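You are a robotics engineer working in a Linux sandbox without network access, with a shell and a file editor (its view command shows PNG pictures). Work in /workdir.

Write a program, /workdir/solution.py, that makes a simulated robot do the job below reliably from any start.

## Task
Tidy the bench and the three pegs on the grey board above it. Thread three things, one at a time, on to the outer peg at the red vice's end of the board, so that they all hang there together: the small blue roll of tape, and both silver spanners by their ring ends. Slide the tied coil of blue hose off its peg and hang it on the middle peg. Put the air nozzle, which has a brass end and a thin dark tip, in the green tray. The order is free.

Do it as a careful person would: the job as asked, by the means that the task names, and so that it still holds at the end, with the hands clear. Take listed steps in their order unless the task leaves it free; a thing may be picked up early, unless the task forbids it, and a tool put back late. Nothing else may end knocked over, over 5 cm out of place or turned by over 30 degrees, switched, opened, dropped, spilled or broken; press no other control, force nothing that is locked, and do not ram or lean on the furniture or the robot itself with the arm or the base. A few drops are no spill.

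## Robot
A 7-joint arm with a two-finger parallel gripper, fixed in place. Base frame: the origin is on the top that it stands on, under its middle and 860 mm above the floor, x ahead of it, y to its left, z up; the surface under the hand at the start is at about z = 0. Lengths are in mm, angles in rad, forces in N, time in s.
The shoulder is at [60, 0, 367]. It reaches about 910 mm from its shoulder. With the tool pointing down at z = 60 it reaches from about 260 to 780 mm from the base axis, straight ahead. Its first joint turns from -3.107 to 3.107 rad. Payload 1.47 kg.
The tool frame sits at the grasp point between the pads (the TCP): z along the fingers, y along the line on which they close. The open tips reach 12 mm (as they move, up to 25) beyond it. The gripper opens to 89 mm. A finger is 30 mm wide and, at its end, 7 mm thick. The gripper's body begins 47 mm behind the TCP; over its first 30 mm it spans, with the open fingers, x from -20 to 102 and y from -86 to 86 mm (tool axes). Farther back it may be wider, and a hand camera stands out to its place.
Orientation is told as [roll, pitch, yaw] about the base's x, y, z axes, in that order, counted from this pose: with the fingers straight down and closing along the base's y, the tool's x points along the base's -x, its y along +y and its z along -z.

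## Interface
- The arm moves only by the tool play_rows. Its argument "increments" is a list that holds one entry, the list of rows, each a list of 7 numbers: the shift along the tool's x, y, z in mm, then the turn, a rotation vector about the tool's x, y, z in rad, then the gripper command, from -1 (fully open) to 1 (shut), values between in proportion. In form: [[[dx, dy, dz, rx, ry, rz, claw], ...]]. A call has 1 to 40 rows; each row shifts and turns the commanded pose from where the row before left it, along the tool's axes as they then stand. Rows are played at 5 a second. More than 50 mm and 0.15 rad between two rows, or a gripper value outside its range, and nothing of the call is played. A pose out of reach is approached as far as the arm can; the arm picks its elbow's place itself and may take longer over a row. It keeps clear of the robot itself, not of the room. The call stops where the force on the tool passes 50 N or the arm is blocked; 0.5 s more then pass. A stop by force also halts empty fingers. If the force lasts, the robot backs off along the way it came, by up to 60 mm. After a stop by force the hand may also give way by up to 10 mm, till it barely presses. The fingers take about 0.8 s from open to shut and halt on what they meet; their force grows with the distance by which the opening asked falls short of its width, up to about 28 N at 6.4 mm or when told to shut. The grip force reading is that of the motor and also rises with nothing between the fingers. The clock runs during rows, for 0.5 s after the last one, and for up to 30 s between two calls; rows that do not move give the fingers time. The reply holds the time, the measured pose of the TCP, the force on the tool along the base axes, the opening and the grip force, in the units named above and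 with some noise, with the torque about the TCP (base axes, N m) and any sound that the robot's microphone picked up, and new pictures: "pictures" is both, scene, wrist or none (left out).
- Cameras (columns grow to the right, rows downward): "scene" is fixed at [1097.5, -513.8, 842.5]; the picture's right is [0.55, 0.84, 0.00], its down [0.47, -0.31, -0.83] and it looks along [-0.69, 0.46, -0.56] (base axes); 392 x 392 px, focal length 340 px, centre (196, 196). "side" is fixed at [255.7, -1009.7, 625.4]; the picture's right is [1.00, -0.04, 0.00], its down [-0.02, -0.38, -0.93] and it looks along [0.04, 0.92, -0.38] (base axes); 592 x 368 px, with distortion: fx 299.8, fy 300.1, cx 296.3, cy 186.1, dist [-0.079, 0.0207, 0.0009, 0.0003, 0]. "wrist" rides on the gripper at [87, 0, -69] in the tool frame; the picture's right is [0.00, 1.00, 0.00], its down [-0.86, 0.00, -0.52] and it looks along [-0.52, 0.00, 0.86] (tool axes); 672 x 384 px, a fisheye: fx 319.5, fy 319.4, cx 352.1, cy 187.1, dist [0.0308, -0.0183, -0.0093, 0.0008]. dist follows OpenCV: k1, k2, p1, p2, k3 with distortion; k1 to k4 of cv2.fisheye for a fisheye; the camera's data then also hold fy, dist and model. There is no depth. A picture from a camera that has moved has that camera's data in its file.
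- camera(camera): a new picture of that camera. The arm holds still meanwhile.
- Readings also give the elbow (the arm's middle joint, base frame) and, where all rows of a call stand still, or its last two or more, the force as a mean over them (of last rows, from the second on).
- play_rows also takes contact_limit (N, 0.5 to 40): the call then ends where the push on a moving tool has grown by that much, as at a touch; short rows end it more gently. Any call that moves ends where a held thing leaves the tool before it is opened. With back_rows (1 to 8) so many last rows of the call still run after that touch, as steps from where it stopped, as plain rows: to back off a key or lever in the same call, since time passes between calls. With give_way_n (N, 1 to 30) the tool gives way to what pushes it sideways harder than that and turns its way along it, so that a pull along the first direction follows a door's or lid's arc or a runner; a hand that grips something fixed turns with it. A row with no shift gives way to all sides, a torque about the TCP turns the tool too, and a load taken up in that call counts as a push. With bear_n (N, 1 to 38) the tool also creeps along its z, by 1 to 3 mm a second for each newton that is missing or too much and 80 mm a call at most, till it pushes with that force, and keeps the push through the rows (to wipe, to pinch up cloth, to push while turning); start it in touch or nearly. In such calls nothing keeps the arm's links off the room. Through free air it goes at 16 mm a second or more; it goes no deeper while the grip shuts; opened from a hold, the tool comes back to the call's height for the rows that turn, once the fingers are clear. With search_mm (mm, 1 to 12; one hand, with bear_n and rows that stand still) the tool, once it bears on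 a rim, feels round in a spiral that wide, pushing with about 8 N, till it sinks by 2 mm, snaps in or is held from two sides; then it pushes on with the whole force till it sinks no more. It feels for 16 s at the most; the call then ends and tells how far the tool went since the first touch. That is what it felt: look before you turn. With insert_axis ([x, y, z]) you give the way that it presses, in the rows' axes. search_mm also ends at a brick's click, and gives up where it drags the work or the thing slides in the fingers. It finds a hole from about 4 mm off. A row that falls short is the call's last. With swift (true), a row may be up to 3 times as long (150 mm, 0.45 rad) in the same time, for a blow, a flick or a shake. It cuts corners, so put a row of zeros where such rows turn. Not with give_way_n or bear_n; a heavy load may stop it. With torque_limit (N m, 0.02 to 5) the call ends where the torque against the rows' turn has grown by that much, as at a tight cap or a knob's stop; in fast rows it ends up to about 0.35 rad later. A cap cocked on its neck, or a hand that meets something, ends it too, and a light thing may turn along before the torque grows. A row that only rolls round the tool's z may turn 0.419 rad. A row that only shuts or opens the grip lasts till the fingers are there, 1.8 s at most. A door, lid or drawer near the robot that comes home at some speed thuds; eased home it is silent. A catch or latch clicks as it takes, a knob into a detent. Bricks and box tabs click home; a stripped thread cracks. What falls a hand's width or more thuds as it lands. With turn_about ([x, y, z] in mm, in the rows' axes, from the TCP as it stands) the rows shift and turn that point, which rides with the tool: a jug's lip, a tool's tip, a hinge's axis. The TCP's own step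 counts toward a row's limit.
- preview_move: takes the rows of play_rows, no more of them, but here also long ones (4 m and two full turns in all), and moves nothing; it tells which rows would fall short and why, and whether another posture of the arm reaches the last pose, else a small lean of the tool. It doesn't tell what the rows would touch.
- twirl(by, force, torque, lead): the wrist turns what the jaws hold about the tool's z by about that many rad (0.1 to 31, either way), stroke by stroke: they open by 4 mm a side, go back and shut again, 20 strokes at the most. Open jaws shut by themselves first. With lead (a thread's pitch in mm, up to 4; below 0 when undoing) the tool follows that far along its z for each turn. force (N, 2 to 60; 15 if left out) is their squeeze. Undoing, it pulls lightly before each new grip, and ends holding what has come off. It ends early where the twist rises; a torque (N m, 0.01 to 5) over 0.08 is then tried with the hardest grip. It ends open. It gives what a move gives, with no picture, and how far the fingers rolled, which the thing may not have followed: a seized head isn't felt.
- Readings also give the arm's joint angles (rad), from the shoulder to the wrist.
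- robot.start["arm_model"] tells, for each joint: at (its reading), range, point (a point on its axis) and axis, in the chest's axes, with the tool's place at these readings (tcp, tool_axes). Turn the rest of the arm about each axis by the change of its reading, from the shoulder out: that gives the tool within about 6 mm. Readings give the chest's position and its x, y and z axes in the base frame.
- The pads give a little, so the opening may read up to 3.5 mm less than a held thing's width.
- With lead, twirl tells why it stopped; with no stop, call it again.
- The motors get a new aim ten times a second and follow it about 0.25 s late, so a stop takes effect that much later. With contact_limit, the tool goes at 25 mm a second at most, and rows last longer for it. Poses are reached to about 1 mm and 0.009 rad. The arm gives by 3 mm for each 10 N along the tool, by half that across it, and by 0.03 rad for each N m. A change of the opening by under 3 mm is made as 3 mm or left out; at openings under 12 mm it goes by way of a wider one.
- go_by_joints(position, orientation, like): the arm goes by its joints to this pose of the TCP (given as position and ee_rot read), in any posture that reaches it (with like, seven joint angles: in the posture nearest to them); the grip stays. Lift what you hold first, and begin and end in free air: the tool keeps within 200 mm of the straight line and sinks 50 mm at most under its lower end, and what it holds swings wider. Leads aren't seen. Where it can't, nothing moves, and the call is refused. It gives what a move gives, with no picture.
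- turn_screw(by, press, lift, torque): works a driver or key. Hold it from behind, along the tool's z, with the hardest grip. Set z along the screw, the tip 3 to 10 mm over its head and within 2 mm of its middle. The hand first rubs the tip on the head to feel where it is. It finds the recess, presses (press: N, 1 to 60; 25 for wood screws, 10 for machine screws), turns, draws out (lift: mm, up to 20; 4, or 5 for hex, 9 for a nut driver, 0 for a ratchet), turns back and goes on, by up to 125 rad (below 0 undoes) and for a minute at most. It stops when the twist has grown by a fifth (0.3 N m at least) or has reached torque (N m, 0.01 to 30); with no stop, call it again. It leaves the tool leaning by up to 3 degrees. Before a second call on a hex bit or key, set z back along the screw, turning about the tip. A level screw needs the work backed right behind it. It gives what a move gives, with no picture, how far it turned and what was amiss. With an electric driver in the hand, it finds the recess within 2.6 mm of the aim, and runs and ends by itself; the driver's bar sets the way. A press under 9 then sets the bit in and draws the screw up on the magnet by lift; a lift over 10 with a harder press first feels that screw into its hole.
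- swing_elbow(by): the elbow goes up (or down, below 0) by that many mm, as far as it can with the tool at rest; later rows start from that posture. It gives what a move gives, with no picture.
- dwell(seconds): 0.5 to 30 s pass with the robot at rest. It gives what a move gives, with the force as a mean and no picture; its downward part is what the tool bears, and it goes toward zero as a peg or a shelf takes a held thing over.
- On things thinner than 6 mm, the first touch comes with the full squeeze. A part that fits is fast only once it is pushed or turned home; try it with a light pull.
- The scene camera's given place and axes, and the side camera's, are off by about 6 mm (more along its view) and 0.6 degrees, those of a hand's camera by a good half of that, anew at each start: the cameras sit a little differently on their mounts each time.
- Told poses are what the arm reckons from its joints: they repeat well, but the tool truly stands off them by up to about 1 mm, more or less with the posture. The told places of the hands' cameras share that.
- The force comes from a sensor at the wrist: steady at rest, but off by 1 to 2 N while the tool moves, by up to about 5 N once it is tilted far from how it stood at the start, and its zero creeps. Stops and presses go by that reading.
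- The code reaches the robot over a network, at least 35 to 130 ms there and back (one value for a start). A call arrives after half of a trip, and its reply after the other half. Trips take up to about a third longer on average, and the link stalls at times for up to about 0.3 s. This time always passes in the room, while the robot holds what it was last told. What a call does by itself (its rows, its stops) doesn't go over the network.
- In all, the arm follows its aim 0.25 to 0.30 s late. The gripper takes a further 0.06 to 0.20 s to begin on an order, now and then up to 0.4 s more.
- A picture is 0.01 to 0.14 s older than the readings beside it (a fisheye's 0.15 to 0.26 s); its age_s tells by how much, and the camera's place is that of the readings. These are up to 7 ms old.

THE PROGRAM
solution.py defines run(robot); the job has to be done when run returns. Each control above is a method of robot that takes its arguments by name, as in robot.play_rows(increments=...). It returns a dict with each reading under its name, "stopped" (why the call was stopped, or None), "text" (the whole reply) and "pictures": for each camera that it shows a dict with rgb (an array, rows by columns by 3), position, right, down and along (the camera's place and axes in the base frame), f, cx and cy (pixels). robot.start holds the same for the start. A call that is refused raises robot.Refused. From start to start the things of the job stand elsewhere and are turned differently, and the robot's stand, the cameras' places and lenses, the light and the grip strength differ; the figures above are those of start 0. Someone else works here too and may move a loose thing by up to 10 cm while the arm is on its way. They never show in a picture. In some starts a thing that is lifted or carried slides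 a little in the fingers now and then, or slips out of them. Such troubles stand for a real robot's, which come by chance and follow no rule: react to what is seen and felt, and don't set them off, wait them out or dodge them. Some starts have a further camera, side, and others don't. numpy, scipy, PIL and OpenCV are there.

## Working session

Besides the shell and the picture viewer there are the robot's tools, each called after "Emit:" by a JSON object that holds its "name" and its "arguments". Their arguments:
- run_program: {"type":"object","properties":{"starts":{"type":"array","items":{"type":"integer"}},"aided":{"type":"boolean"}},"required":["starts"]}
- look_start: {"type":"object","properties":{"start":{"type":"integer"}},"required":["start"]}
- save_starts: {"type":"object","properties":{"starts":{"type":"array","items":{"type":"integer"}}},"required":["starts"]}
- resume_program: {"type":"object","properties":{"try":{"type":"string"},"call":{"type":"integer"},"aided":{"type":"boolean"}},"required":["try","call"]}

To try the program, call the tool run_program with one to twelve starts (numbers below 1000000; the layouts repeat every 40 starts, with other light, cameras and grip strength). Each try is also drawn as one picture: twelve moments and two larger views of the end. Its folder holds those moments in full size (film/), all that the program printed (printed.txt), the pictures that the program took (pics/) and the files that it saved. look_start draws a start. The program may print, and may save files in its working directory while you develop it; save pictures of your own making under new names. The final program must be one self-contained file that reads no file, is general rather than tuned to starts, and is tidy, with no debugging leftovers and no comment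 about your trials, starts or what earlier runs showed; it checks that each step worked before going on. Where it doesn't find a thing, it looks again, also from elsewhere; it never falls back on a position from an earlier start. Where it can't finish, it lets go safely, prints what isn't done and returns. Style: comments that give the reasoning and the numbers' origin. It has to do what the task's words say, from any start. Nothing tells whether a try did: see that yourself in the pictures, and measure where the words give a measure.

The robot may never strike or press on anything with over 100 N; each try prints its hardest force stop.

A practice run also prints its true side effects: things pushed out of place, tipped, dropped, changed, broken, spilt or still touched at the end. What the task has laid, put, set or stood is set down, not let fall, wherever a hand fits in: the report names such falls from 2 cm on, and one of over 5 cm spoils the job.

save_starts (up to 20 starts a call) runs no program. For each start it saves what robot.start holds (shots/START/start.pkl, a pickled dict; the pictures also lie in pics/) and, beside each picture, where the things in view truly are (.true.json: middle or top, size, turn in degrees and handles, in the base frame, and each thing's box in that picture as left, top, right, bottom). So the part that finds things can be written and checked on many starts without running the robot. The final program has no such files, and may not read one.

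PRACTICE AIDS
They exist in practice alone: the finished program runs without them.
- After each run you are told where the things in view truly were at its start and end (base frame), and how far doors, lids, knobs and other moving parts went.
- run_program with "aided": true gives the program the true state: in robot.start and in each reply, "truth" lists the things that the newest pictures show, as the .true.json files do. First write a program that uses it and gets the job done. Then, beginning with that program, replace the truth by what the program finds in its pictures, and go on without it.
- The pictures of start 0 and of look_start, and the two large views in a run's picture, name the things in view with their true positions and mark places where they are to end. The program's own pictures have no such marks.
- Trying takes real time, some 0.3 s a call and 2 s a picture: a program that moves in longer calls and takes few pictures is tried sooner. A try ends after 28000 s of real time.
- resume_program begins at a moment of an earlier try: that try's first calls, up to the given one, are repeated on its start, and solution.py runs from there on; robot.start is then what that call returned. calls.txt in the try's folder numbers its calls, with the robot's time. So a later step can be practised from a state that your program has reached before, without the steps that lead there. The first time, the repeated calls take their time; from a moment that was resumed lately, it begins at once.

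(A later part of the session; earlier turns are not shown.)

View /workdir/dev/a.png

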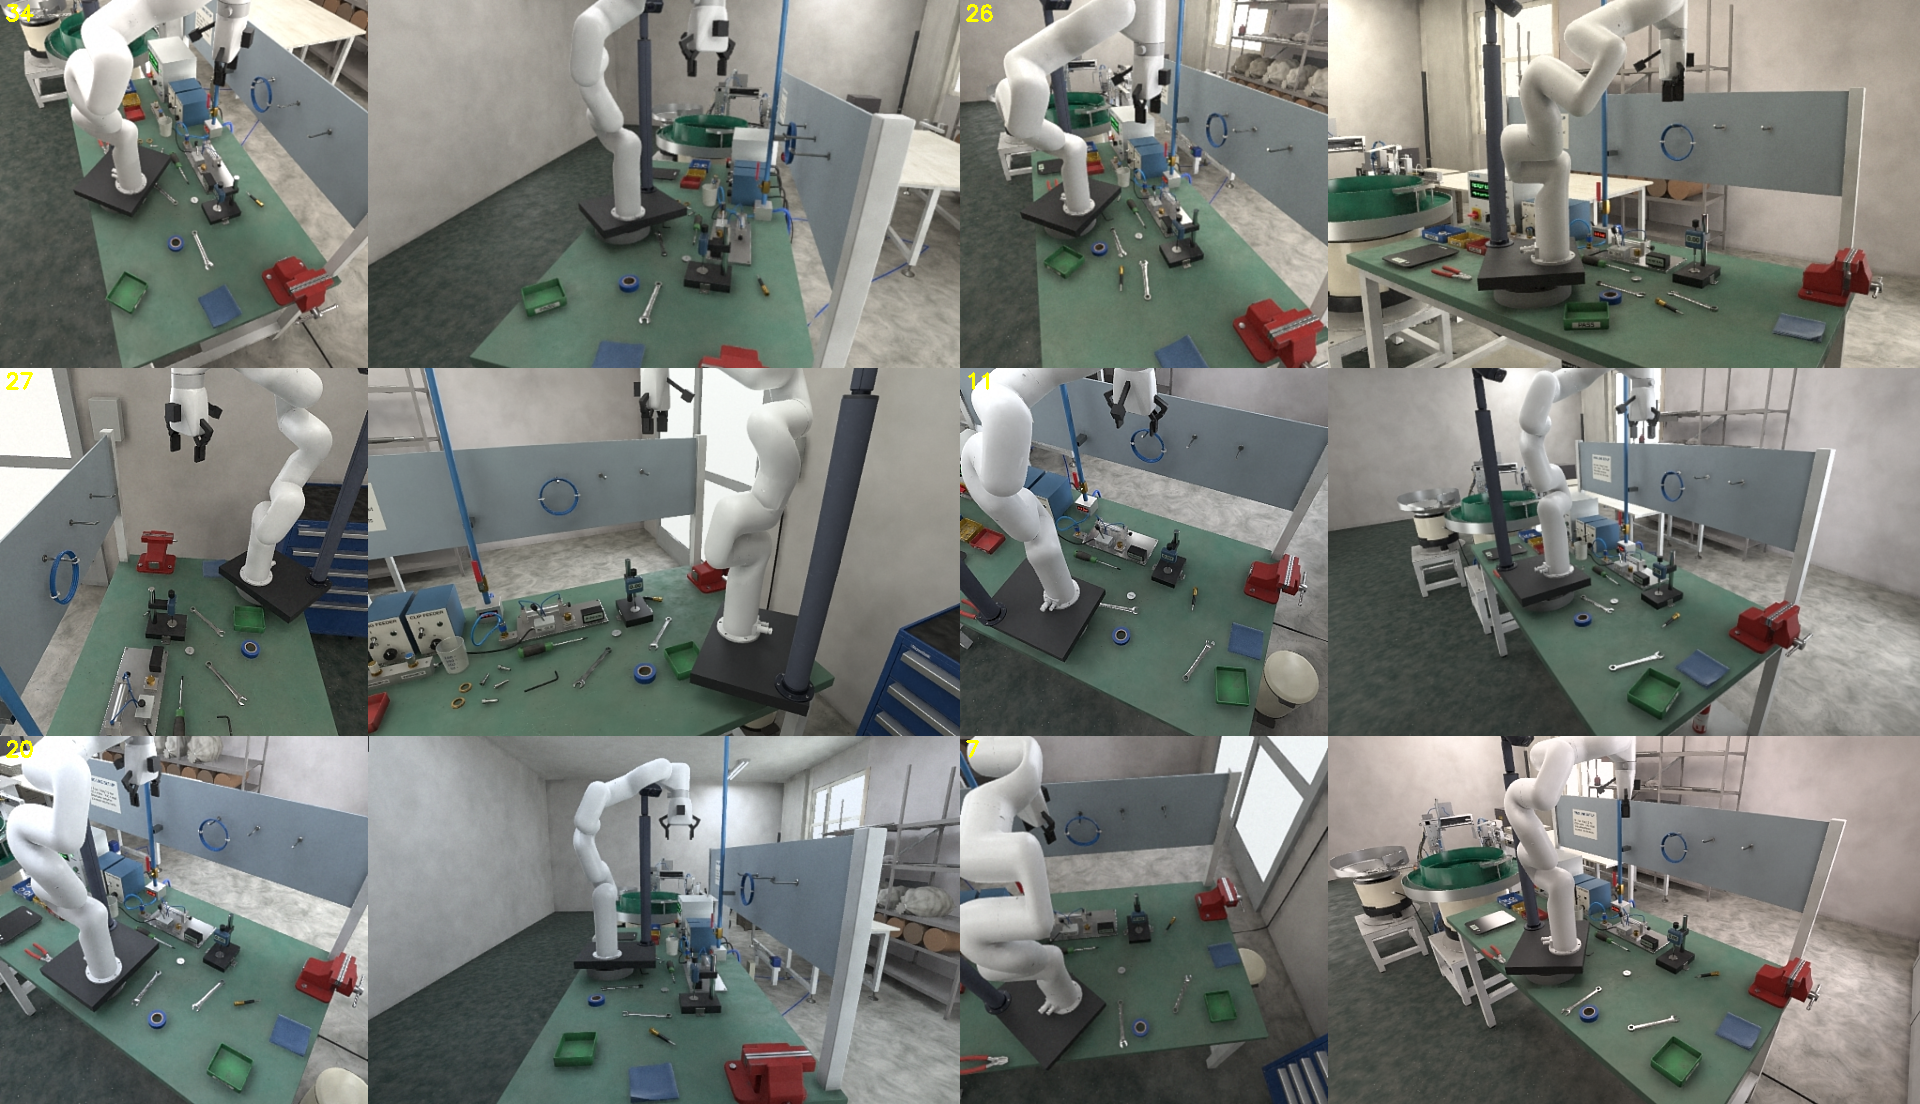

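```bash
cd /workdir; cat > dev/base0.py <<'E'
import numpy as np, cv2, pickle
from scipy.spatial.transform import Rotation as Rot
R0=np.diag([-1.,1.,-1.])
def rot_of(e): return Rot.from_euler('xyz',e).as_matrix()@R0
def euler_of(R): return Rot.from_matrix(R@R0.T).as_euler('xyz')
def unit(v): v=np.asarray(v,float); return v/np.linalg.norm(v)
def frame(z,x):
    z=unit(z); x=np.asarray(x,float); x=unit(x-z*(x@z)); return np.column_stack([x,np.cross(z,x),z])
class Arm:
    def __init__(s,robot):
        s.r=robot; s.last=robot.start; s.claw=-1; s.log=[]
    @property
    def p(s): return np.array(s.last['position'],float)
    @property
    def R(s): return rot_of(s.last['ee_rot'])
    def rows(s,p,R,step=40,turn=0.13,p0=None,Ra=None):
        p0=s.p if p0 is None else p0; Ra=s.R if Ra is None else Ra
        rv=Rot.from_matrix(Ra.T@R).as_rotvec()
        n=max(1,int(np.ceil(max(np.linalg.norm(p-p0)/step,np.linalg.norm(rv)/turn))))
        out=[]
        for i in range(n):
            Ri=Ra@Rot.from_rotvec(rv*i/n).as_matrix()
            out.append([*(Ri.T@(p-p0)/n),*(rv/n),s.claw])
        return [[float(x) for x in r] for r in out]
    def play(s,rows,**k):
        for i in range(0,len(rows),40):
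            s.last=s.r.play_rows(increments=[rows[i:i+40]],**k); s.log.append(s.last)
            if s.last['stopped']: print('STOP',s.last['stopped']); break
        return s.last
    def go(s,p,R=None,step=40,**k):
        p=np.array(p,float); R=s.R if R is None else R
        r=s.play(s.rows(p,R,step),**k)
        print('go',np.round(p,1),'err',np.round(s.p-p,1),np.round(Rot.from_matrix(R.T@s.R).as_rotvec(),4),'q',r['joint angles'],'F',r['force'],'t',r['time'])
        return r
    def grip(s,c,n=1):
        s.claw=c; r=s.play([[0,0,0,0,0,0,c]]*n); print('grip',c,r['width'],r['finger_force'],r['force']); return r
    def look(s,cam='wrist'):
        r=s.r.camera(camera=cam); s.log.append(r); return r['pictures'][cam]
    def save(s,name='log.pkl'): pickle.dump(s.log,open(name,'wb'))
E
cat dev/base0.py > solution.py; cat >> solution.py <<'E'
def run(robot):
    a=Arm(robot)
    T={}
    for t in robot.start['truth']: T.setdefault(t['name'],[]).append(t)
    print(robot.start['truth'])
    n=np.array([0,1.,0]); u=np.array([1.,0,0]); Z=np.array([0,0,1.])
    peg=np.array(T['right peg'][0]['top'])
    Rb=frame(n,Z)
    print(robot.preview_move(increments=[a.rows(peg-n*150-Z*70,Rb,49,0.149)])['text'])
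    r=a.go(peg-n*200-Z*50,Rb); print(r['text']); print({k:v for k,v in r.items() if k not in('text','pictures','truth')})
    print(a.r.camera(camera='wrist')['text']); a.look('scene')
    a.go(peg-n*100-Z*70,Rb); a.look()
    a.go(peg-n*60-Z*70,Rb); a.look()
    a.go(peg-n*40-Z*70-u*80,Rb); a.look()
    a.go(peg-n*20-Z*70-u*80,Rb); a.look()
    a.go(peg-n*100-Z*70-u*80,Rb)
    a.go(peg-n*100-Z*70-u*320,Rb); a.look(); a.look('scene')
    a.go(peg-n*200-Z*70-u*100,Rb)
    for name in ('spanner','brass air nozzle','insulating tape','green pass tray'):
        t=T[name][-1]; c=np.array(t['centre']); y=np.radians(t['yaw'])
        x=np.array([np.cos(y),np.sin(y),0])
        if x@(c-[60,0,0])>0: x=-x
        Rg=frame(-Z,x)
        a.go([c[0],c[1],320],Rg); a.look()
        a.go([c[0],c[1],80],Rg); a.look()
        a.go([c[0],c[1],320],Rg)
    a.save()
E
```

```text
(no output)
```

Emit:
{"name": "run_program", "arguments": {"starts": [33], "aided": true}}

```text
start 33: the program ran to its end; ended at 49 s after 37 calls; force stops 0; side effects: none; picture: runs/003_start33/film.png
truly, at the start (base frame, mm): insulating tape middle [375.0, -12.0, 10.0], turned 134.0 degrees; right peg top [470.0, 580.0, 463.0], turned 0.0 degrees; spanner middle [267.0, 57.0, 4.0], turned -98.0 degrees; spanner middle [561.0, 165.0, 4.0], turned 46.0 degrees; tied hose coil middle [150.0, 582.0, 405.0], turned 0.0 degrees; middle peg top [310.0, 580.0, 463.0], turned 0.0 degrees; brass air nozzle middle [512.0, 351.0, 7.0], turned -14.0 degrees; green pass tray middle [572.0, -30.0, 15.0], turned -26.0 degrees
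truly, at the end (base frame, mm): insulating tape middle [375.0, -12.0, 10.0], turned 134.0 degrees; right peg top [470.0, 580.0, 463.0], turned 0.0 degrees; spanner middle [267.0, 57.0, 4.0], turned -98.0 degrees; spanner middle [561.0, 165.0, 4.0], turned 46.0 degrees; tied hose coil middle [150.0, 582.0, 405.0], turned 0.0 degrees; middle peg top [310.0, 580.0, 463.0], turned 0.0 degrees; brass air nozzle middle [512.0, 351.0, 7.0], turned -14.0 degrees; green pass tray middle [572.0, -30.0, 15.0], turned -26.0 degrees; blue rag middle [694.0, 199.0, 3.0], its own corners [[645.0, 140.0, 1.0], [650.0, 139.0, 3.0], [651.0, 141.0, 5.0], [646.0, 144.0, 6.0]], 27% lying open
truly, parts that move: gauge plunger slides from 0 (shut) to 40 (open) mm: -0 at the start, -0 to -0 on the way, -0 at the end; vice jaw slides from 0 (shut) to 80 (open) mm: -0 at the start, -0 to -0 on the way, -0 at the end; hand valve lever turns from -20 (shut) to 20 (open) degrees: -20 at the start, -20 to -20 on the way, -20 at the end; red air valve lever turns from 90 (shut) to 0 (open) degrees: 0 at the start, 0 to 0 on the way, 0 at the end; throttle knob turns from -90 (shut) to 90 (open) degrees: 90 at the start, 90 to 90 on the way, 90 at the end; vice screw bar turns from 0 (shut) to 200 (open) degrees: -0 at the start, -0 to -0 on the way, -0 at the end
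0. 393.] err [ 0.5  0.6 -0.6] [-0.0002 -0.0001  0.0008] q [2.801, -1.613, -1.381, 2.218, 0.586, -0.356, -2.101] F [-0.1, -0.6, 0.1] t 9.8
go [390. 560. 393.] err [-0.6 -0.1 -0.2] [-0.0022  0.     -0.0002] q [2.868, -1.614, -1.382, 2.164, 0.564, -0.368, -2.091] F [-0.1, -0.7, 0.1] t 10.8
go [390. 480. 393.] err [-0.1  0.8  1.1] [ 0.0006 -0.     -0.0002] q [2.587, -1.595, -1.367, 2.374, 0.675, -0.3, -2.133] F [-0.1, -0.5, 0.0] t 12.8
go [150. 480. 393.] err [ 0.3 -0.6 -0.9] [-0.0014  0.0004  0.0018] q [3.063, -1.653, -1.422, 2.815, 0.168, -1.171, -1.703] F [-0.1, -0.7, 0.2] t 14.7
go [370. 380. 393.] err [0.2 0.6 1. ] [ 0.0058 -0.0028 -0.0039] q [2.152, -1.518, -1.419, 2.679, 0.354, -0.122, -1.772] F [-0.5, -0.6, 0.1] t 16.9
go [561. 165. 320.] err [-0.7  0.1 -0.3] [ 0.002   0.004  -0.0002] q [2.328, -0.935, -1.52, 1.749, -0.937, 1.508, -3.014] F [0.0, 0.0, 0.1] t 21.7
go [561. 165.  80.] err [0.6 1.1 0.5] [-0.005  -0.005  -0.0002] q [2.435, -1.204, -1.93, 1.899, -1.307, 1.124, -2.88] F [0.1, 0.0, 0.0] t 24.5
go [561. 165. 320.] err [-0.6 -0.4 -1.2] [0.     0.     0.0019] q [2.323, -0.93, -1.525, 1.752, -0.932, 1.497, -3.018] F [-0.2, -0.1, 0.1] t 27.2
go [512. 351. 320.] err [-0.1  0.2 -0.4] [ 0.002   0.001  -0.0013] q [2.878, -0.789, -1.808, 1.555, -0.771, 1.417, -1.772] F [-0.1, 0.0, 0.0] t 29.9
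go [512. 351.  80.] err [ 1.3 -0.8  0.3] [ 0.002   0.001  -0.0013] q [2.99, -1.084, -2.135, 1.714, -1.08, 1.009, -1.627] F [-0.3, -0.3, 0.2] t 32.7
go [512. 351. 320.] err [-1.1 -0.1 -0.7] [-0.003   0.     -0.0013] q [2.871, -0.771, -1.815, 1.571, -0.756, 1.398, -1.777] F [-0.1, -0.3, 0.2] t 35.4
go [375. -12. 320.] err [-2.2  0.2 -1.1] [-0.002  -0.003   0.0061] q [1.208, -1.066, -0.937, 2.494, -0.789, 1.497, -1.634] F [0.3, -0.5, 0.0] t 38.1
go [375. -12.  80.] err [0.3 0.6 0.5] [ 0.003   0.004  -0.0019] q [1.52, -0.988, -1.803, 2.653, -1.457, 0.96, -1.415] F [0.0, -0.3, 0.0] t 40.0
go [375. -12. 320.] err [-1.2  0.7 -0.1] [-0.007  -0.009  -0.0039] q [1.199, -1.058, -0.932, 2.496, -0.785, 1.485, -1.648] F [-0.4, 0.2, 0.2] t 42.0
go [572. -30. 320.] err [ 0.2 -0.8 -1.2] [0.0039 0.011  0.0092] q [1.899, -0.897, -1.513, 1.803, -0.894, 1.478, -2.135] F [0.1, 0.0, 0.2] t 43.8
go [572. -30.  80.] err [ 0.7 -0.5  0.8] [-0.005  -0.004  -0.0108] q [2.033, -1.15, -1.953, 1.963, -1.288, 1.073, -1.997] F [0.0, -0.2, -0.1] t 46.5
go [572. -30. 320.] err [ 0.1  0.6 -0.7] [ 0.002  -0.003   0.0072] q [1.89, -0.892, -1.506, 1.817, -0.901, 1.466, -2.129] F [0.1, -0.2, 0.1] t 49.3
```

```bash
cd /workdir; ls -R runs/003_start33 | head -80; sed -n 2,45p runs/003_start33/printed.txt | cut -c1-600; head -20 runs/003_start33/calls.txt | cut -c1-200
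```

```text
runs/003_start33:
calls.txt
film
film.png
log.pkl
pics
printed.txt
solution.py

runs/003_start33/film:
00_0s.png
01_4s.png
02_10s.png
03_15s.png
04_22s.png
05_27s.png
06_27s.png
07_33s.png
08_38s.png
09_44s.png
10_49s.png
11_49s.png

runs/003_start33/pics:
000_scene.json
000_scene.png
000_side.json
000_side.png
000_wrist.json
000_wrist.png
003_wrist.json
003_wrist.png
004_scene.json
004_scene.png
006_wrist.json
006_wrist.png
008_wrist.json
008_wrist.png
011_wrist.json
011_wrist.png
013_wrist.json
013_wrist.png
016_wrist.json
016_wrist.png
017_scene.json
017_scene.png
021_wrist.json
021_wrist.png
023_wrist.json
023_wrist.png
027_wrist.json
027_wrist.png
030_wrist.json
030_wrist.png
034_wrist.json
034_wrist.png
036_wrist.json
036_wrist.png
040_wrist.json
040_wrist.png
042_wrist.json
042_wrist.png
every row is in reach
go [470. 380. 413.] err [ 1.2 -0.5  0.6] [0.0026 0.0006 0.0037] q [2.217, -1.304, -1.431, 2.316, 0.724, 0.194, -2.007] F [0.2, -0.8, 0.5] t 4.1
time: 4.1
position: [471.2, 379.5, 413.6]
ee_rot: [-1.737, 1.567, 2.978]
force: [0.2, -0.8, 0.5]
ft_torque: [-0.12, -0.04, 0.1]
width: 88.7
finger_force: 0.1
joint angles: [2.217, -1.304, -1.431, 2.316, 0.724, 0.194, -2.007]
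elbow: [270.0, -193.1, 452.1]
joints allow a turn about the tool's z of: [5.411, -2.443]
chest position: [-0.2, -0.0, 367.1]
chest axes: [[1.0, 0.0001, 0.0], [-0.0001, 1.0, 0.0], [0.0, 0.0, 1.0]]
{'stopped': None, 'time': 4.1, 'position': [471.2, 379.5, 413.6], 'ee_rot': [-1.737, 1.567, 2.978], 'force': [0.2, -0.8, 0.5], 'ft_torque': [-0.12, -0.04, 0.1], 'width': 88.7, 'finger_force': 0.1, 'joint angles': [2.217, -1.304, -1.431, 2.316, 0.724, 0.194, -2.007], 'elbow': [270.0, -193.1, 452.1], "joints allow a turn about the tool's z of": [5.411, -2.443], 'chest position': [-0.2, -0.0, 367.1], 'chest axes': [[1.0, 0.0001, 0.0], [-0.0001, 1.0, 0.0], [0.0, 0.0, 1.0]]}
taken
go [470. 480. 393.] err [0.4 0.  0.4] [-0.0064 -0.     -0.0002] q [2.58, -1.431, -1.466, 2.142, 0.686, -0.024, -2.08] F [-0.2, -0.9, 0.1] t 6.4
go [470. 520. 393.] err [-0.1 -0.2 -0.4] [ 0.0008  0.     -0.0002] q [2.714, -1.45, -1.473, 2.046, 0.658, -0.065, -2.075] F [0.0, -0.8, 0.1] t 7.7
go [390. 540. 393.] err [ 0.5  0.6 -0.6] [-0.0002 -0.0001  0.0008] q [2.801, -1.613, -1.381, 2.218, 0.586, -0.356, -2.101] F [-0.1, -0.6, 0.1] t 9.8
go [390. 560. 393.] err [-0.6 -0.1 -0.2] [-0.0022  0.     -0.0002] q [2.868, -1.614, -1.382, 2.164, 0.564, -0.368, -2.091] F [-0.1, -0.7, 0.1] t 10.8
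go [390. 480. 393.] err [-0.1  0.8  1.1] [ 0.0006 -0.     -0.0002] q [2.587, -1.595, -1.367, 2.374, 0.675, -0.3, -2.133] F [-0.1, -0.5, 0.0] t 12.8
go [150. 480. 393.] err [ 0.3 -0.6 -0.9] [-0.0014  0.0004  0.0018] q [3.063, -1.653, -1.422, 2.815, 0.168, -1.171, -1.703] F [-0.1, -0.7, 0.2] t 14.7
go [370. 380. 393.] err [0.2 0.6 1. ] [ 0.0058 -0.0028 -0.0039] q [2.152, -1.518, -1.419, 2.679, 0.354, -0.122, -1.772] F [-0.5, -0.6, 0.1] t 16.9
go [561. 165. 320.] err [-0.7  0.1 -0.3] [ 0.002   0.004  -0.0002] q [2.328, -0.935, -1.52, 1.749, -0.937, 1.508, -3.014] F [0.0, 0.0, 0.1] t 21.7
go [561. 165.  80.] err [0.6 1.1 0.5] [-0.005  -0.005  -0.0002] q [2.435, -1.204, -1.93, 1.899, -1.307, 1.124, -2.88] F [0.1, 0.0, 0.0] t 24.5
go [561. 165. 320.] err [-0.6 -0.4 -1.2] [0.     0.     0.0019] q [2.323, -0.93, -1.525, 1.752, -0.932, 1.497, -3.018] F [-0.2, -0.1, 0.1] t 27.2
go [512. 351. 320.] err [-0.1  0.2 -0.4] [ 0.002   0.001  -0.0013] q [2.878, -0.789, -1.808, 1.555, -0.771, 1.417, -1.772] F [-0.1, 0.0, 0.0] t 29.9
go [512. 351.  80.] err [ 1.3 -0.8  0.3] [ 0.002   0.001  -0.0013] q [2.99, -1.084, -2.135, 1.714, -1.08, 1.009, -1.627] F [-0.3, -0.3, 0.2] t 32.7
go [512. 351. 320.] err [-1.1 -0.1 -0.7] [-0.003   0.     -0.0013] q [2.871, -0.771, -1.815, 1.571, -0.756, 1.398, -1.777] F [-0.1, -0.3, 0.2] t 35.4
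go [375. -12. 320.] err [-2.2  0.2 -1.1] [-0.002  -0.003   0.0061] q [1.208, -1.066, -0.937, 2.494, -0.789, 1.497, -1.634] F [0.3, -0.5, 0.0] t 38.1
go [375. -12.  80.] err [0.3 0.6 0.5] [ 0.003   0.004  -0.0019] q [1.52, -0.988, -1.803, 2.653, -1.457, 0.96, -1.415] F [0.0, -0.3, 0.0] t 40.0
go [375. -12. 320.] err [-1.2  0.7 -0.1] [-0.007  -0.009  -0.0039] q [1.199, -1.058, -0.932, 2.496, -0.785, 1.485, -1.648] F [-0.4, 0.2, 0.2] t 42.0
go [572. -30. 320.] err [ 0.2 -0.8 -1.2] [0.0039 0.011  0.0092] q [1.899, -0.897, -1.513, 1.803, -0.894, 1.478, -2.135] F [0.1, 0.0, 0.2] t 43.8
go [572. -30.  80.] err [ 0.7 -0.5  0.8] [-0.005  -0.004  -0.0108] q [2.033, -1.15, -1.953, 1.963, -1.288, 1.073, -1.997] F [0.0, -0.2, -0.1] t 46.5
go [572. -30. 320.] err [ 0.1  0.6 -0.7] [ 0.002  -0.003   0.0072] q [1.89, -0.892, -1.506, 1.817, -0.901, 1.466, -2.129] F [0.1, -0.2, 0.1] t 49.3
1 0.1 s preview_move
2 4.1 s play_rows
3 4.2 s camera
4 4.3 s camera
5 6.4 s play_rows
6 6.5 s camera
7 7.7 s play_rows
8 7.8 s camera
9 9.8 s play_rows
10 9.9 s camera
11 10.8 s play_rows
12 10.9 s camera
13 12.8 s play_rows
14 14.7 s play_rows
15 14.8 s camera
16 14.9 s camera
17 16.9 s play_rows
18 21.7 s play_rows
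19 21.8 s camera
20 24.5 s play_rows
```

View /workdir/runs/003_start33/film.png

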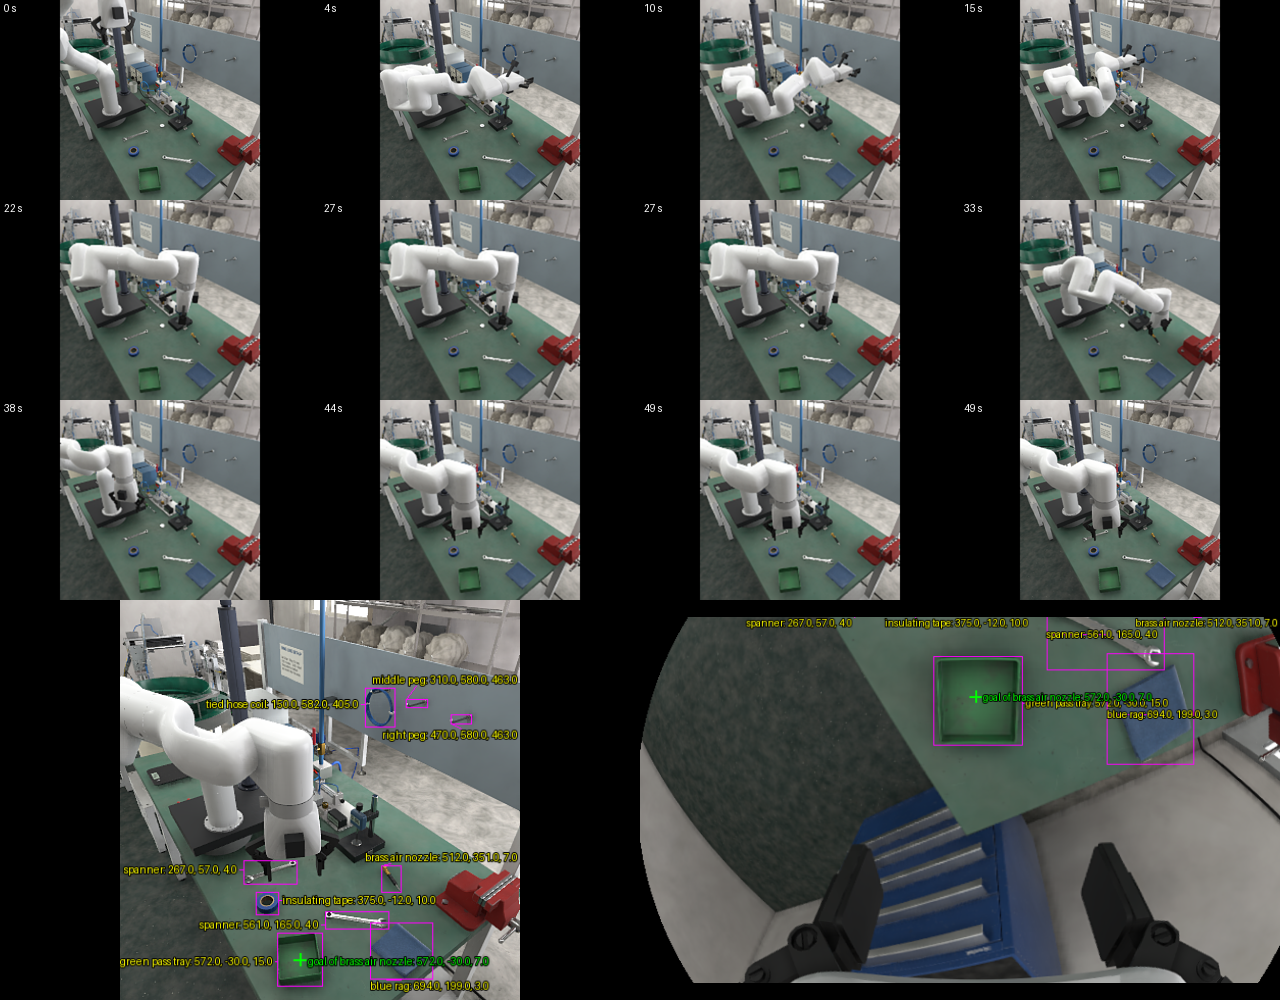

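```bash
cd /workdir; cat > dev/tile.py <<'E'
import sys,cv2,numpy as np
# usage: tile.py out cols scale files...
out,cols,sc=sys.argv[1],int(sys.argv[2]),float(sys.argv[3])
ims=[]
for f in sys.argv[4:]:
    im=cv2.imread(f); im=cv2.resize(im,None,fx=sc,fy=sc,interpolation=cv2.INTER_CUBIC if sc>1 else cv2.INTER_AREA)
    cv2.putText(im,f.split('/')[-1][:-4],(4,14),0,0.45,(0,255,255),1); ims.append(im)
h=max(i.shape[0] for i in ims); w=max(i.shape[1] for i in ims)
ims=[cv2.copyMakeBorder(i,0,h-i.shape[0],0,w-i.shape[1],0) for i in ims]
while len(ims)%cols: ims.append(np.zeros_like(ims[0]))
cv2.imwrite(out,np.vstack([np.hstack(ims[i:i+cols]) for i in range(0,len(ims),cols)]))
E
P=runs/003_start33/pics; python3 dev/tile.py dev/a.png 2 1.3 $P/006_wrist.png $P/008_wrist.png $P/013_wrist.png $P/016_wrist.png $P/023_wrist.png $P/030_wrist.png $P/036_wrist.png $P/042_wrist.png
```

```text
(no output)
```

View /workdir/dev/a.png

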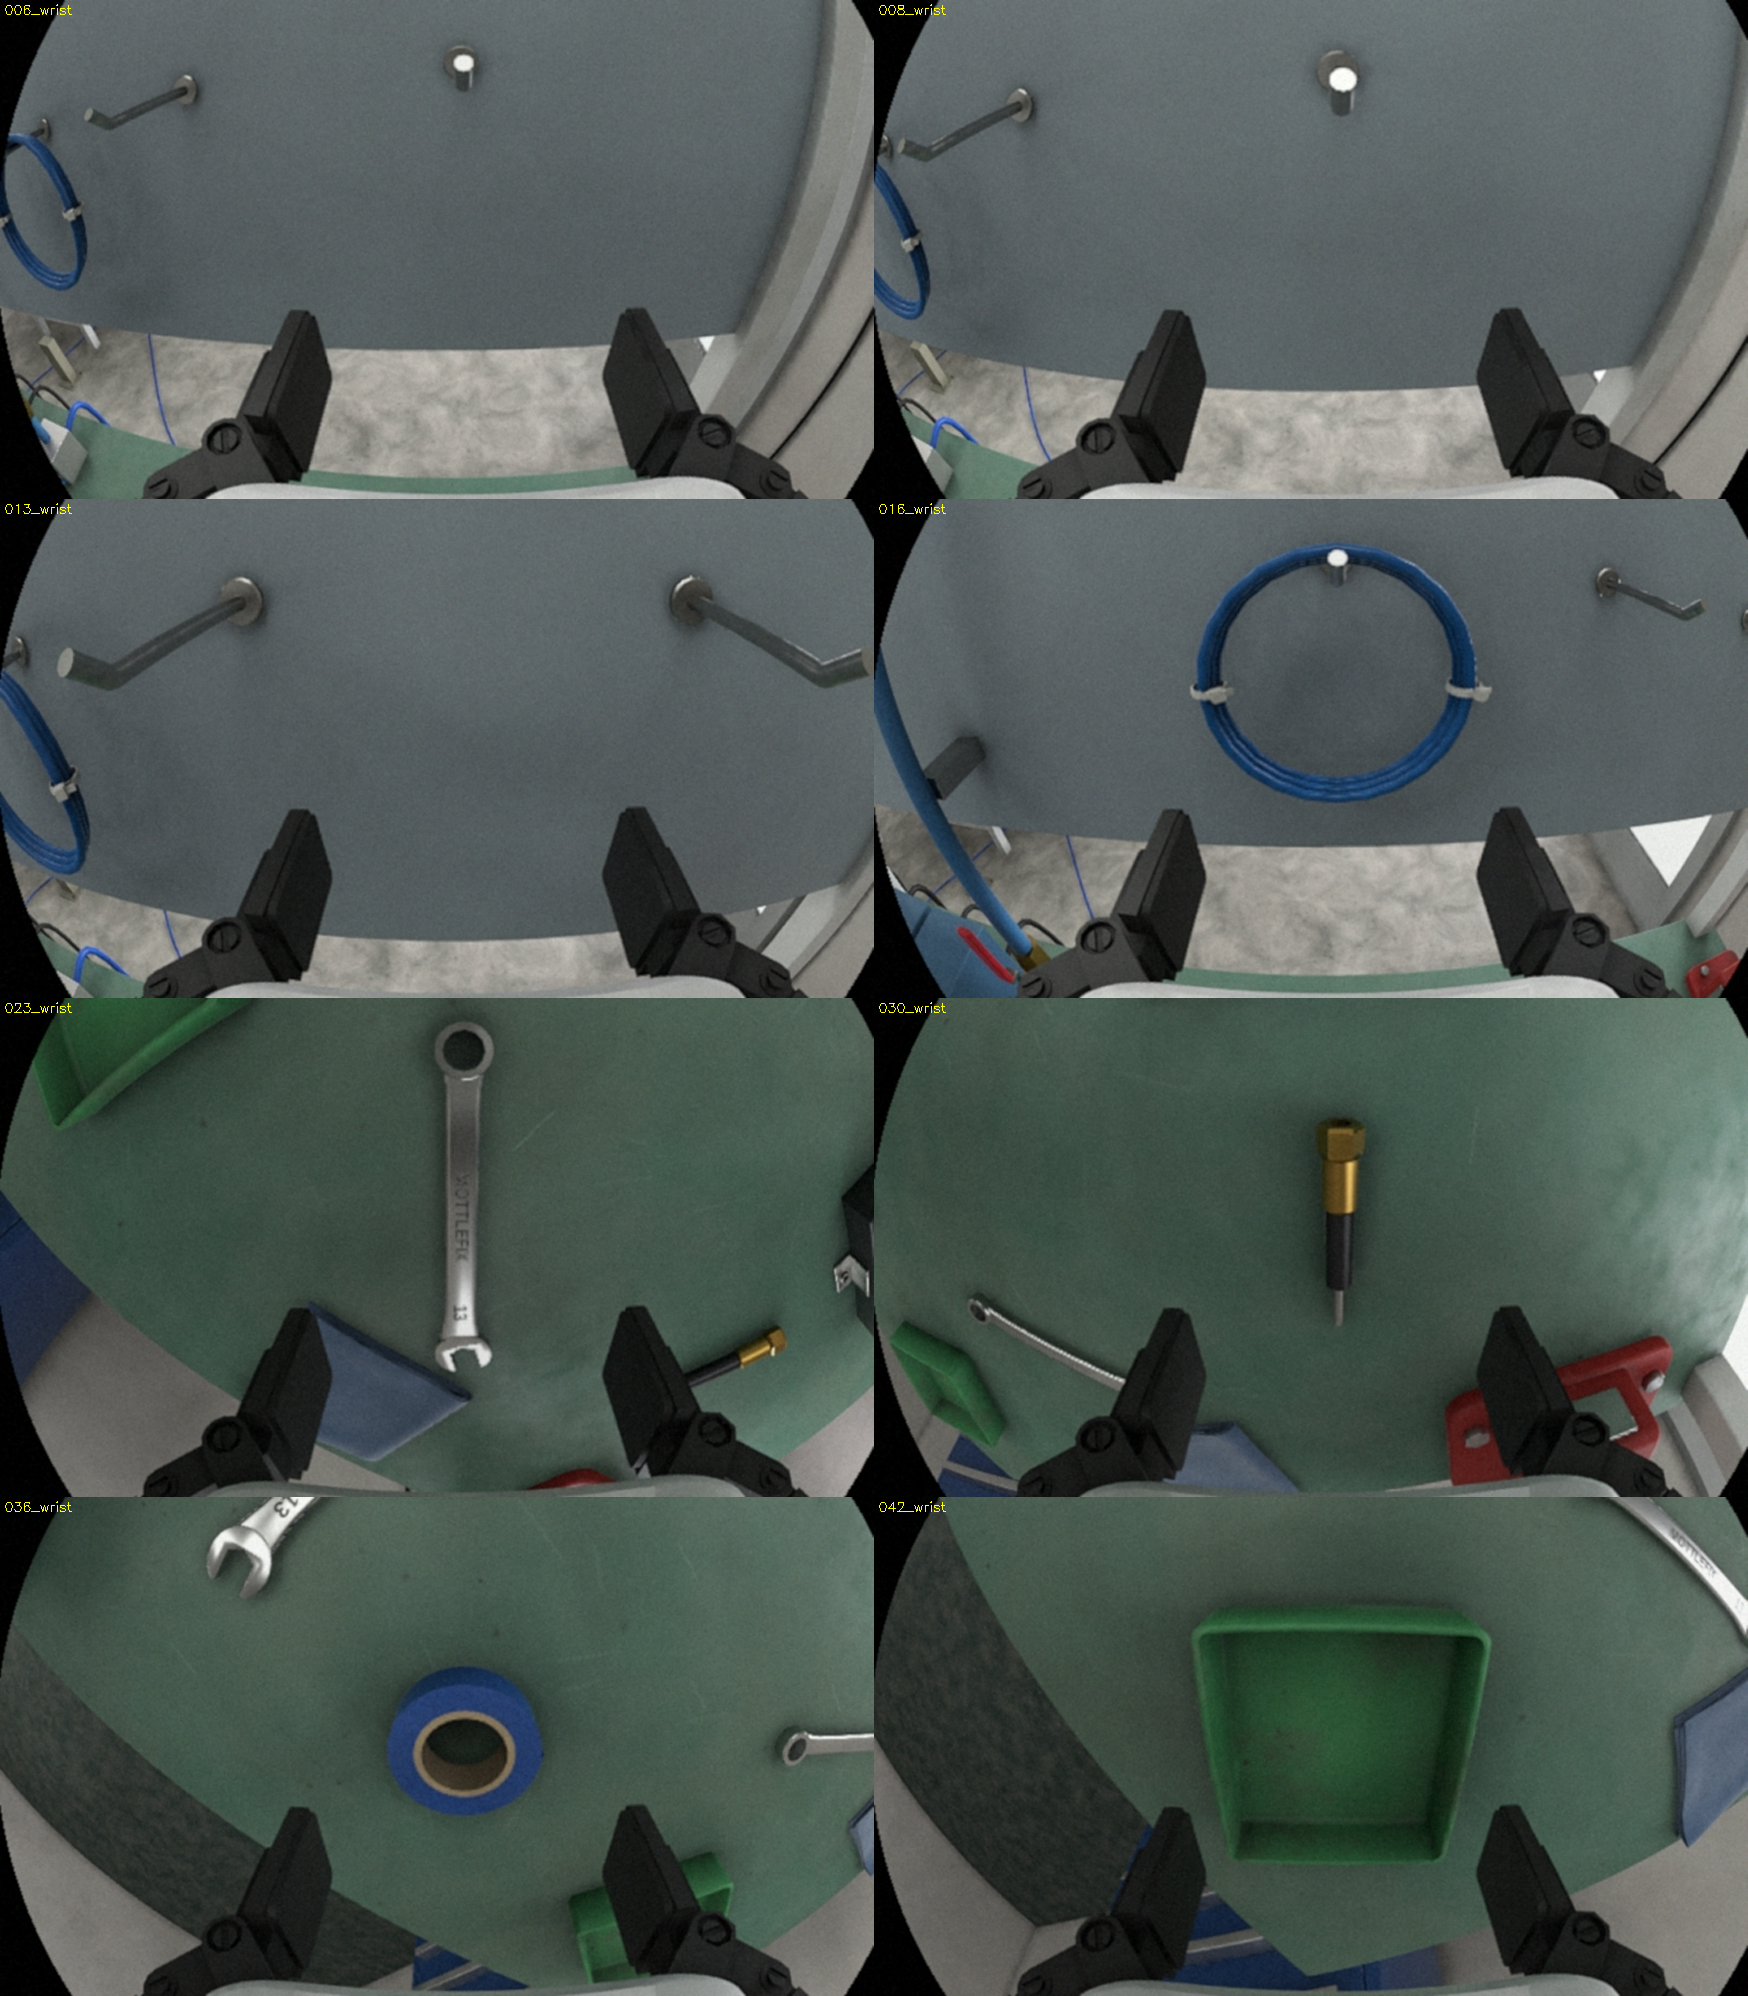

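```bash
cd /workdir; cat > dev/cam.py <<'E'
import numpy as np, cv2, json
def load(f):
    c=json.load(open(f[:-4]+'.json')); c={k:(np.array(v) if isinstance(v,list) else v) for k,v in c.items()}
    c['rgb']=cv2.imread(f)[:,:,::-1].copy(); return c
def axes(c):
    M=np.array([c['right'],c['down'],c['along']]); U,_,V=np.linalg.svd(M); return U@V
def proj(c,P):
    P=np.asarray(P,float); q=(P-c['position'])@axes(c).T
    if c.get('model')=='fisheye':
        r=np.hypot(q[...,0],q[...,1])+1e-9; th=np.arctan2(r,q[...,2]); k=c['dist']; t2=th*th
        d=th*(1+t2*(k[0]+t2*(k[1]+t2*(k[2]+t2*k[3]))))
        return np.stack([c['cx']+c['f']*d*q[...,0]/r,c['cy']+c['fy']*d*q[...,1]/r],-1)
    x=q[...,0]/q[...,2]; y=q[...,1]/q[...,2]
    if 'dist' in c:
        k1,k2,p1,p2,k3=c['dist']; r2=x*x+y*y; g=1+r2*(k1+r2*(k2+r2*k3))
        x,y=x*g+2*p1*x*y+p2*(r2+2*x*x),y*g+p1*(r2+2*y*y)+2*p2*x*y
    return np.stack([c['cx']+c['f']*x,c['cy']+c.get('fy',c['f'])*y],-1)
def ray(c,uv):
    uv=np.asarray(uv,float); x=(uv[...,0]-c['cx'])/c['f']; y=(uv[...,1]-c['cy'])/c.get('fy',c['f'])
    if c.get('model')=='fisheye':
        d=np.hypot(x,y)+1e-9; k=c['dist']; th=d.copy()
        for _ in range(12):
            t2=th*th; th=d/(1+t2*(k[0]+t2*(k[1]+t2*(k[2]+t2*k[3]))))
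        v=np.stack([np.sin(th)*x/d,np.sin(th)*y/d,np.cos(th)],-1)
    else:
        v=np.stack([x,y,np.ones_like(x)],-1); v/=np.linalg.norm(v,axis=-1,keepdims=True)
    return v@axes(c)
def tri(obs):
    A=np.zeros((3,3)); b=np.zeros(3)
    for c,uv in obs:
        d=ray(c,uv); M=np.eye(3)-np.outer(d,d); A+=M; b+=M@c['position']
    P=np.linalg.solve(A,b); return P,[np.round(proj(c,P)-uv,1) for c,uv in obs]
def ortho(c,o,ex,ey,w,h,s):
    gx,gy=np.meshgrid((np.arange(w)-w//2)*s,(np.arange(h)-h//2)*s)
    uv=proj(c,np.array(o)+gx[...,None]*np.array(ex)+gy[...,None]*np.array(ey)).astype(np.float32)
    return cv2.remap(c['rgb'],uv[...,0],uv[...,1],cv2.INTER_CUBIC)
def grid(im,s,every=10):
    im=im.copy(); h,w=im.shape[:2]; k=int(round(every/s))
    for x in range(w//2%k,w,k):
        for y in range(h//2%k,h,k): cv2.circle(im,(x,y),1,(255,255,0),-1)
    cv2.circle(im,(w//2,h//2),3,(255,0,0),-1)
    return im
E
cat > dev/t.py <<'E'
import sys; sys.path.insert(0,'dev')
from cam import *
P='runs/003_start33/pics/'
c=load(P+'013_wrist.png'); d=load(P+'011_wrist.png')
a=grid(ortho(c,[470,580,463],[0,1,0],[0,0,-1],700,300,0.2),0.2)
b=grid(ortho(c,[310,580,463],[0,1,0],[0,0,-1],700,300,0.2),0.2)
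a2=grid(ortho(d,[470,580,463],[0,1,0],[0,0,-1],700,300,0.2),0.2)
b2=grid(ortho(d,[310,580,463],[0,1,0],[0,0,-1],700,300,0.2),0.2)
c=load(P+'023_wrist.png'); y=np.radians(46)
s=grid(ortho(c,[561,165,7],[np.cos(y),np.sin(y),0],[np.sin(y),-np.cos(y),0],1400,300,1/7),1/7)
c=load(P+'030_wrist.png'); y=np.radians(-14)
n=grid(ortho(c,[512,351,7],[np.cos(y),np.sin(y),0],[np.sin(y),-np.cos(y),0],700,400,0.2),.2)
c=load(P+'036_wrist.png')
t=grid(ortho(c,[375,-12,19],[1,0,0],[0,-1,0],700,400,0.2),.2)
cv2.imwrite('dev/a.png',np.vstack([np.hstack([a,b]),np.hstack([a2,b2]),s,np.hstack([n,t])])[:,:,::-1])
E
python3 dev/t.py
```

```text
(no output)
```

View /workdir/dev/a.png

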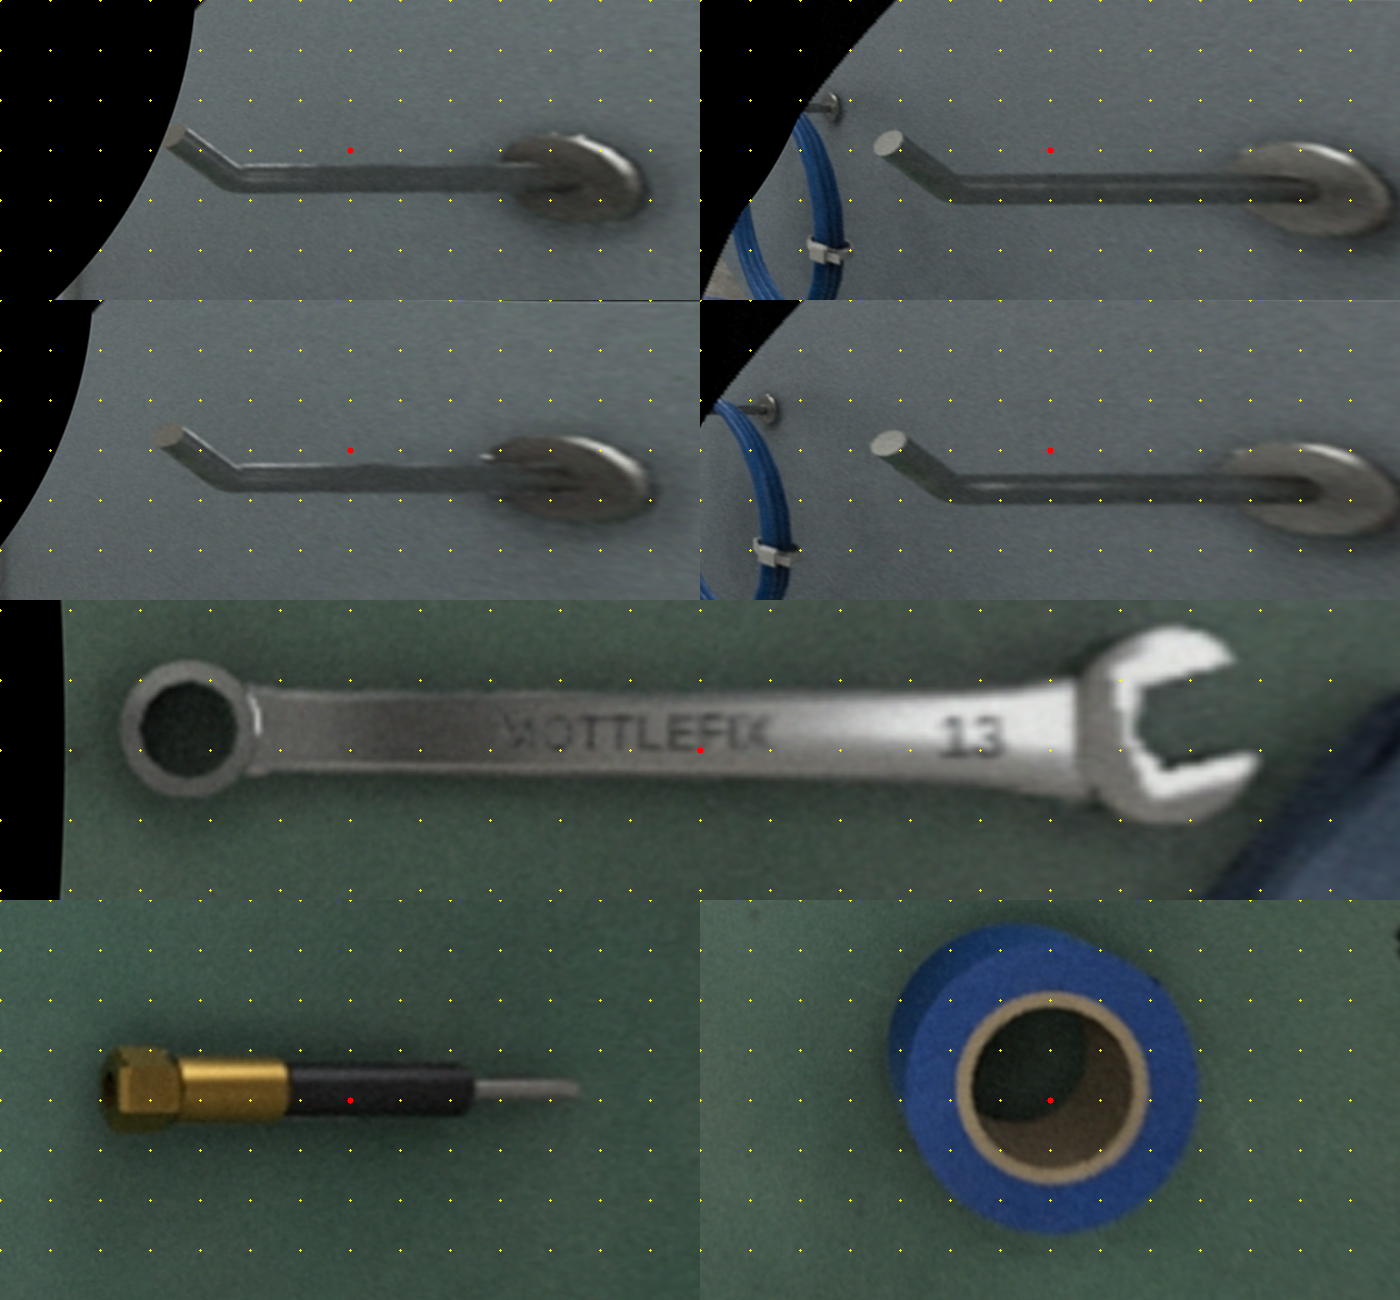

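```bash
cd /workdir; cat > dev/kin.py <<'E'
import numpy as np
from scipy.spatial.transform import Rotation as Rot
class Kin:
    def __init__(s,start):
        m=start['arm_model']; C=np.array(start['chest axes']).T; o=np.array(start['chest position'])
        s.at=np.array(m['at']); s.ax=np.array(m['axis'])@C.T; s.ax/=np.linalg.norm(s.ax,axis=1,keepdims=True)
        s.pt=np.array(m['point'])@C.T+o; s.tcp=C@m['tcp']+o; s.R=C@np.array(m['tool_axes']).T; s.rng=np.array(m['range'])
    def fk(s,q):
        R=np.eye(3); t=np.zeros(3); A=[];P=[]
        for i in range(7):
            A.append(R@s.ax[i]); P.append(R@s.pt[i]+t)
            Q=Rot.from_rotvec(s.ax[i]*(q[i]-s.at[i])).as_matrix()
            t=R@(s.pt[i]-Q@s.pt[i])+t; R=R@Q
        return R@s.tcp+t,R@s.R,np.array(A),np.array(P)
E
cat > dev/t.py <<'E'
import sys; sys.path.insert(0,'dev')
from kin import *; from base0 import *
np.set_printoptions(suppress=True,precision=3,linewidth=150)
st=pickle.load(open('shots/33/start.pkl','rb')); k=Kin(st)
L=pickle.load(open('runs/003_start33/log.pkl','rb'))
for r in L[::3]:
    if 'joint angles' not in r: print(r.keys()); continue
    p,R,A,P=k.fk(r['joint angles']); print(p-r['position'],Rot.from_matrix(R.T@rot_of(r['ee_rot'])).as_rotvec(),P[3]-r['elbow'])
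for s in (33,0,5):
    k=Kin(pickle.load(open(f'shots/{s}/start.pkl','rb')))
    p,R,A,P=k.fk(np.zeros(7)); print(p,R.T,np.hstack([A,P]),k.rng.T,sep='\n')
E
python3 dev/t.py
```

```text
[-0.973  0.283  0.619] [-0.001 -0.002 -0.001] [ 0.332  0.293 -0.75 ]
dict_keys(['stopped', 'text', 'taken', 'truth', 'pictures'])
[-0.469  0.536 -0.191] [-0.     0.001 -0.001] [-0.576 -0.43  -0.316]
dict_keys(['stopped', 'text', 'taken', 'truth', 'pictures'])
dict_keys(['stopped', 'text', 'taken', 'truth', 'pictures'])
[-0.277  0.362  0.102] [0.001 0.002 0.   ] [-0.14  -0.189  0.28 ]
dict_keys(['stopped', 'text', 'taken', 'truth', 'pictures'])
dict_keys(['stopped', 'text', 'taken', 'truth', 'pictures'])
[-0.584  0.394  0.334] [0.    0.001 0.002] [-0.034  0.144  0.343]
[-0.058 -0.014  0.193] [-0.001  0.    -0.002] [ 0.139 -0.274  0.208]
[-0.027  0.205 -0.131] [0.002 0.001 0.002] [-0.389 -0.086  0.237]
dict_keys(['stopped', 'text', 'taken', 'truth', 'pictures'])
[ -41.237    0.064 1249.499]
[[-1. -0.  0.]
 [ 0. -1. -0.]
 [ 0. -0.  1.]]
[[   0.       0.       1.      59.8      0.     367.1  ]
 [   0.       1.       0.      59.8      0.     367.1  ]
 [  -0.       0.       1.      59.799    0.037  660.124]
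 [  -0.       1.      -0.     112.329   -0.02   660.087]
 [  -0.       0.       1.      34.751    0.083 1002.601]
 [  -0.       1.       0.      34.751    0.083 1002.601]
 [   0.      -0.       1.     -41.272    0.049 1099.699]]
[[-3.054 -2.025 -3.054 -0.052 -3.054 -1.658 -3.054]
 [ 3.054  2.059  3.054  3.159  3.054  3.107  3.054]]
[ -41.01    -0.25  1249.489]
[[-1.    -0.001  0.   ]
 [ 0.001 -1.    -0.   ]
 [ 0.    -0.     1.   ]]
[[   0.       0.       1.      60.      -0.076  367.1  ]
 [  -0.       1.       0.      60.      -0.076  367.1  ]
 [  -0.      -0.       1.      59.997   -0.093  660.093]
 [  -0.       1.       0.     112.493   -0.042  660.135]
 [   0.      -0.       1.      34.98    -0.116 1002.638]
 [  -0.       1.      -0.      34.98    -0.116 1002.638]
 [   0.      -0.       1.     -41.04    -0.181 1099.689]]
[[-3.054 -2.025 -3.054 -0.052 -3.054 -1.658 -3.054]
 [ 3.054  2.059  3.054  3.159  3.054  3.107  3.054]]
[ -40.944    0.099 1249.116]
[[-1.  0. -0.]
 [-0. -1. -0.]
 [-0. -0.  1.]]
[[   0.       0.       1.      60.1      0.1    366.9  ]
 [  -0.       1.       0.      60.1      0.1    366.9  ]
 [   0.      -0.       1.      60.171    0.038  659.909]
 [  -0.       1.       0.     112.604    0.022  659.901]
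 [  -0.      -0.       1.      35.085    0.054 1002.363]
 [  -0.       1.       0.      35.085    0.054 1002.363]
 [  -0.      -0.       1.     -40.954    0.046 1099.316]]
[[-3.054 -2.025 -3.054 -0.052 -3.054 -1.658 -3.054]
 [ 3.054  2.059  3.054  3.159  3.054  3.107  3.054]]
```

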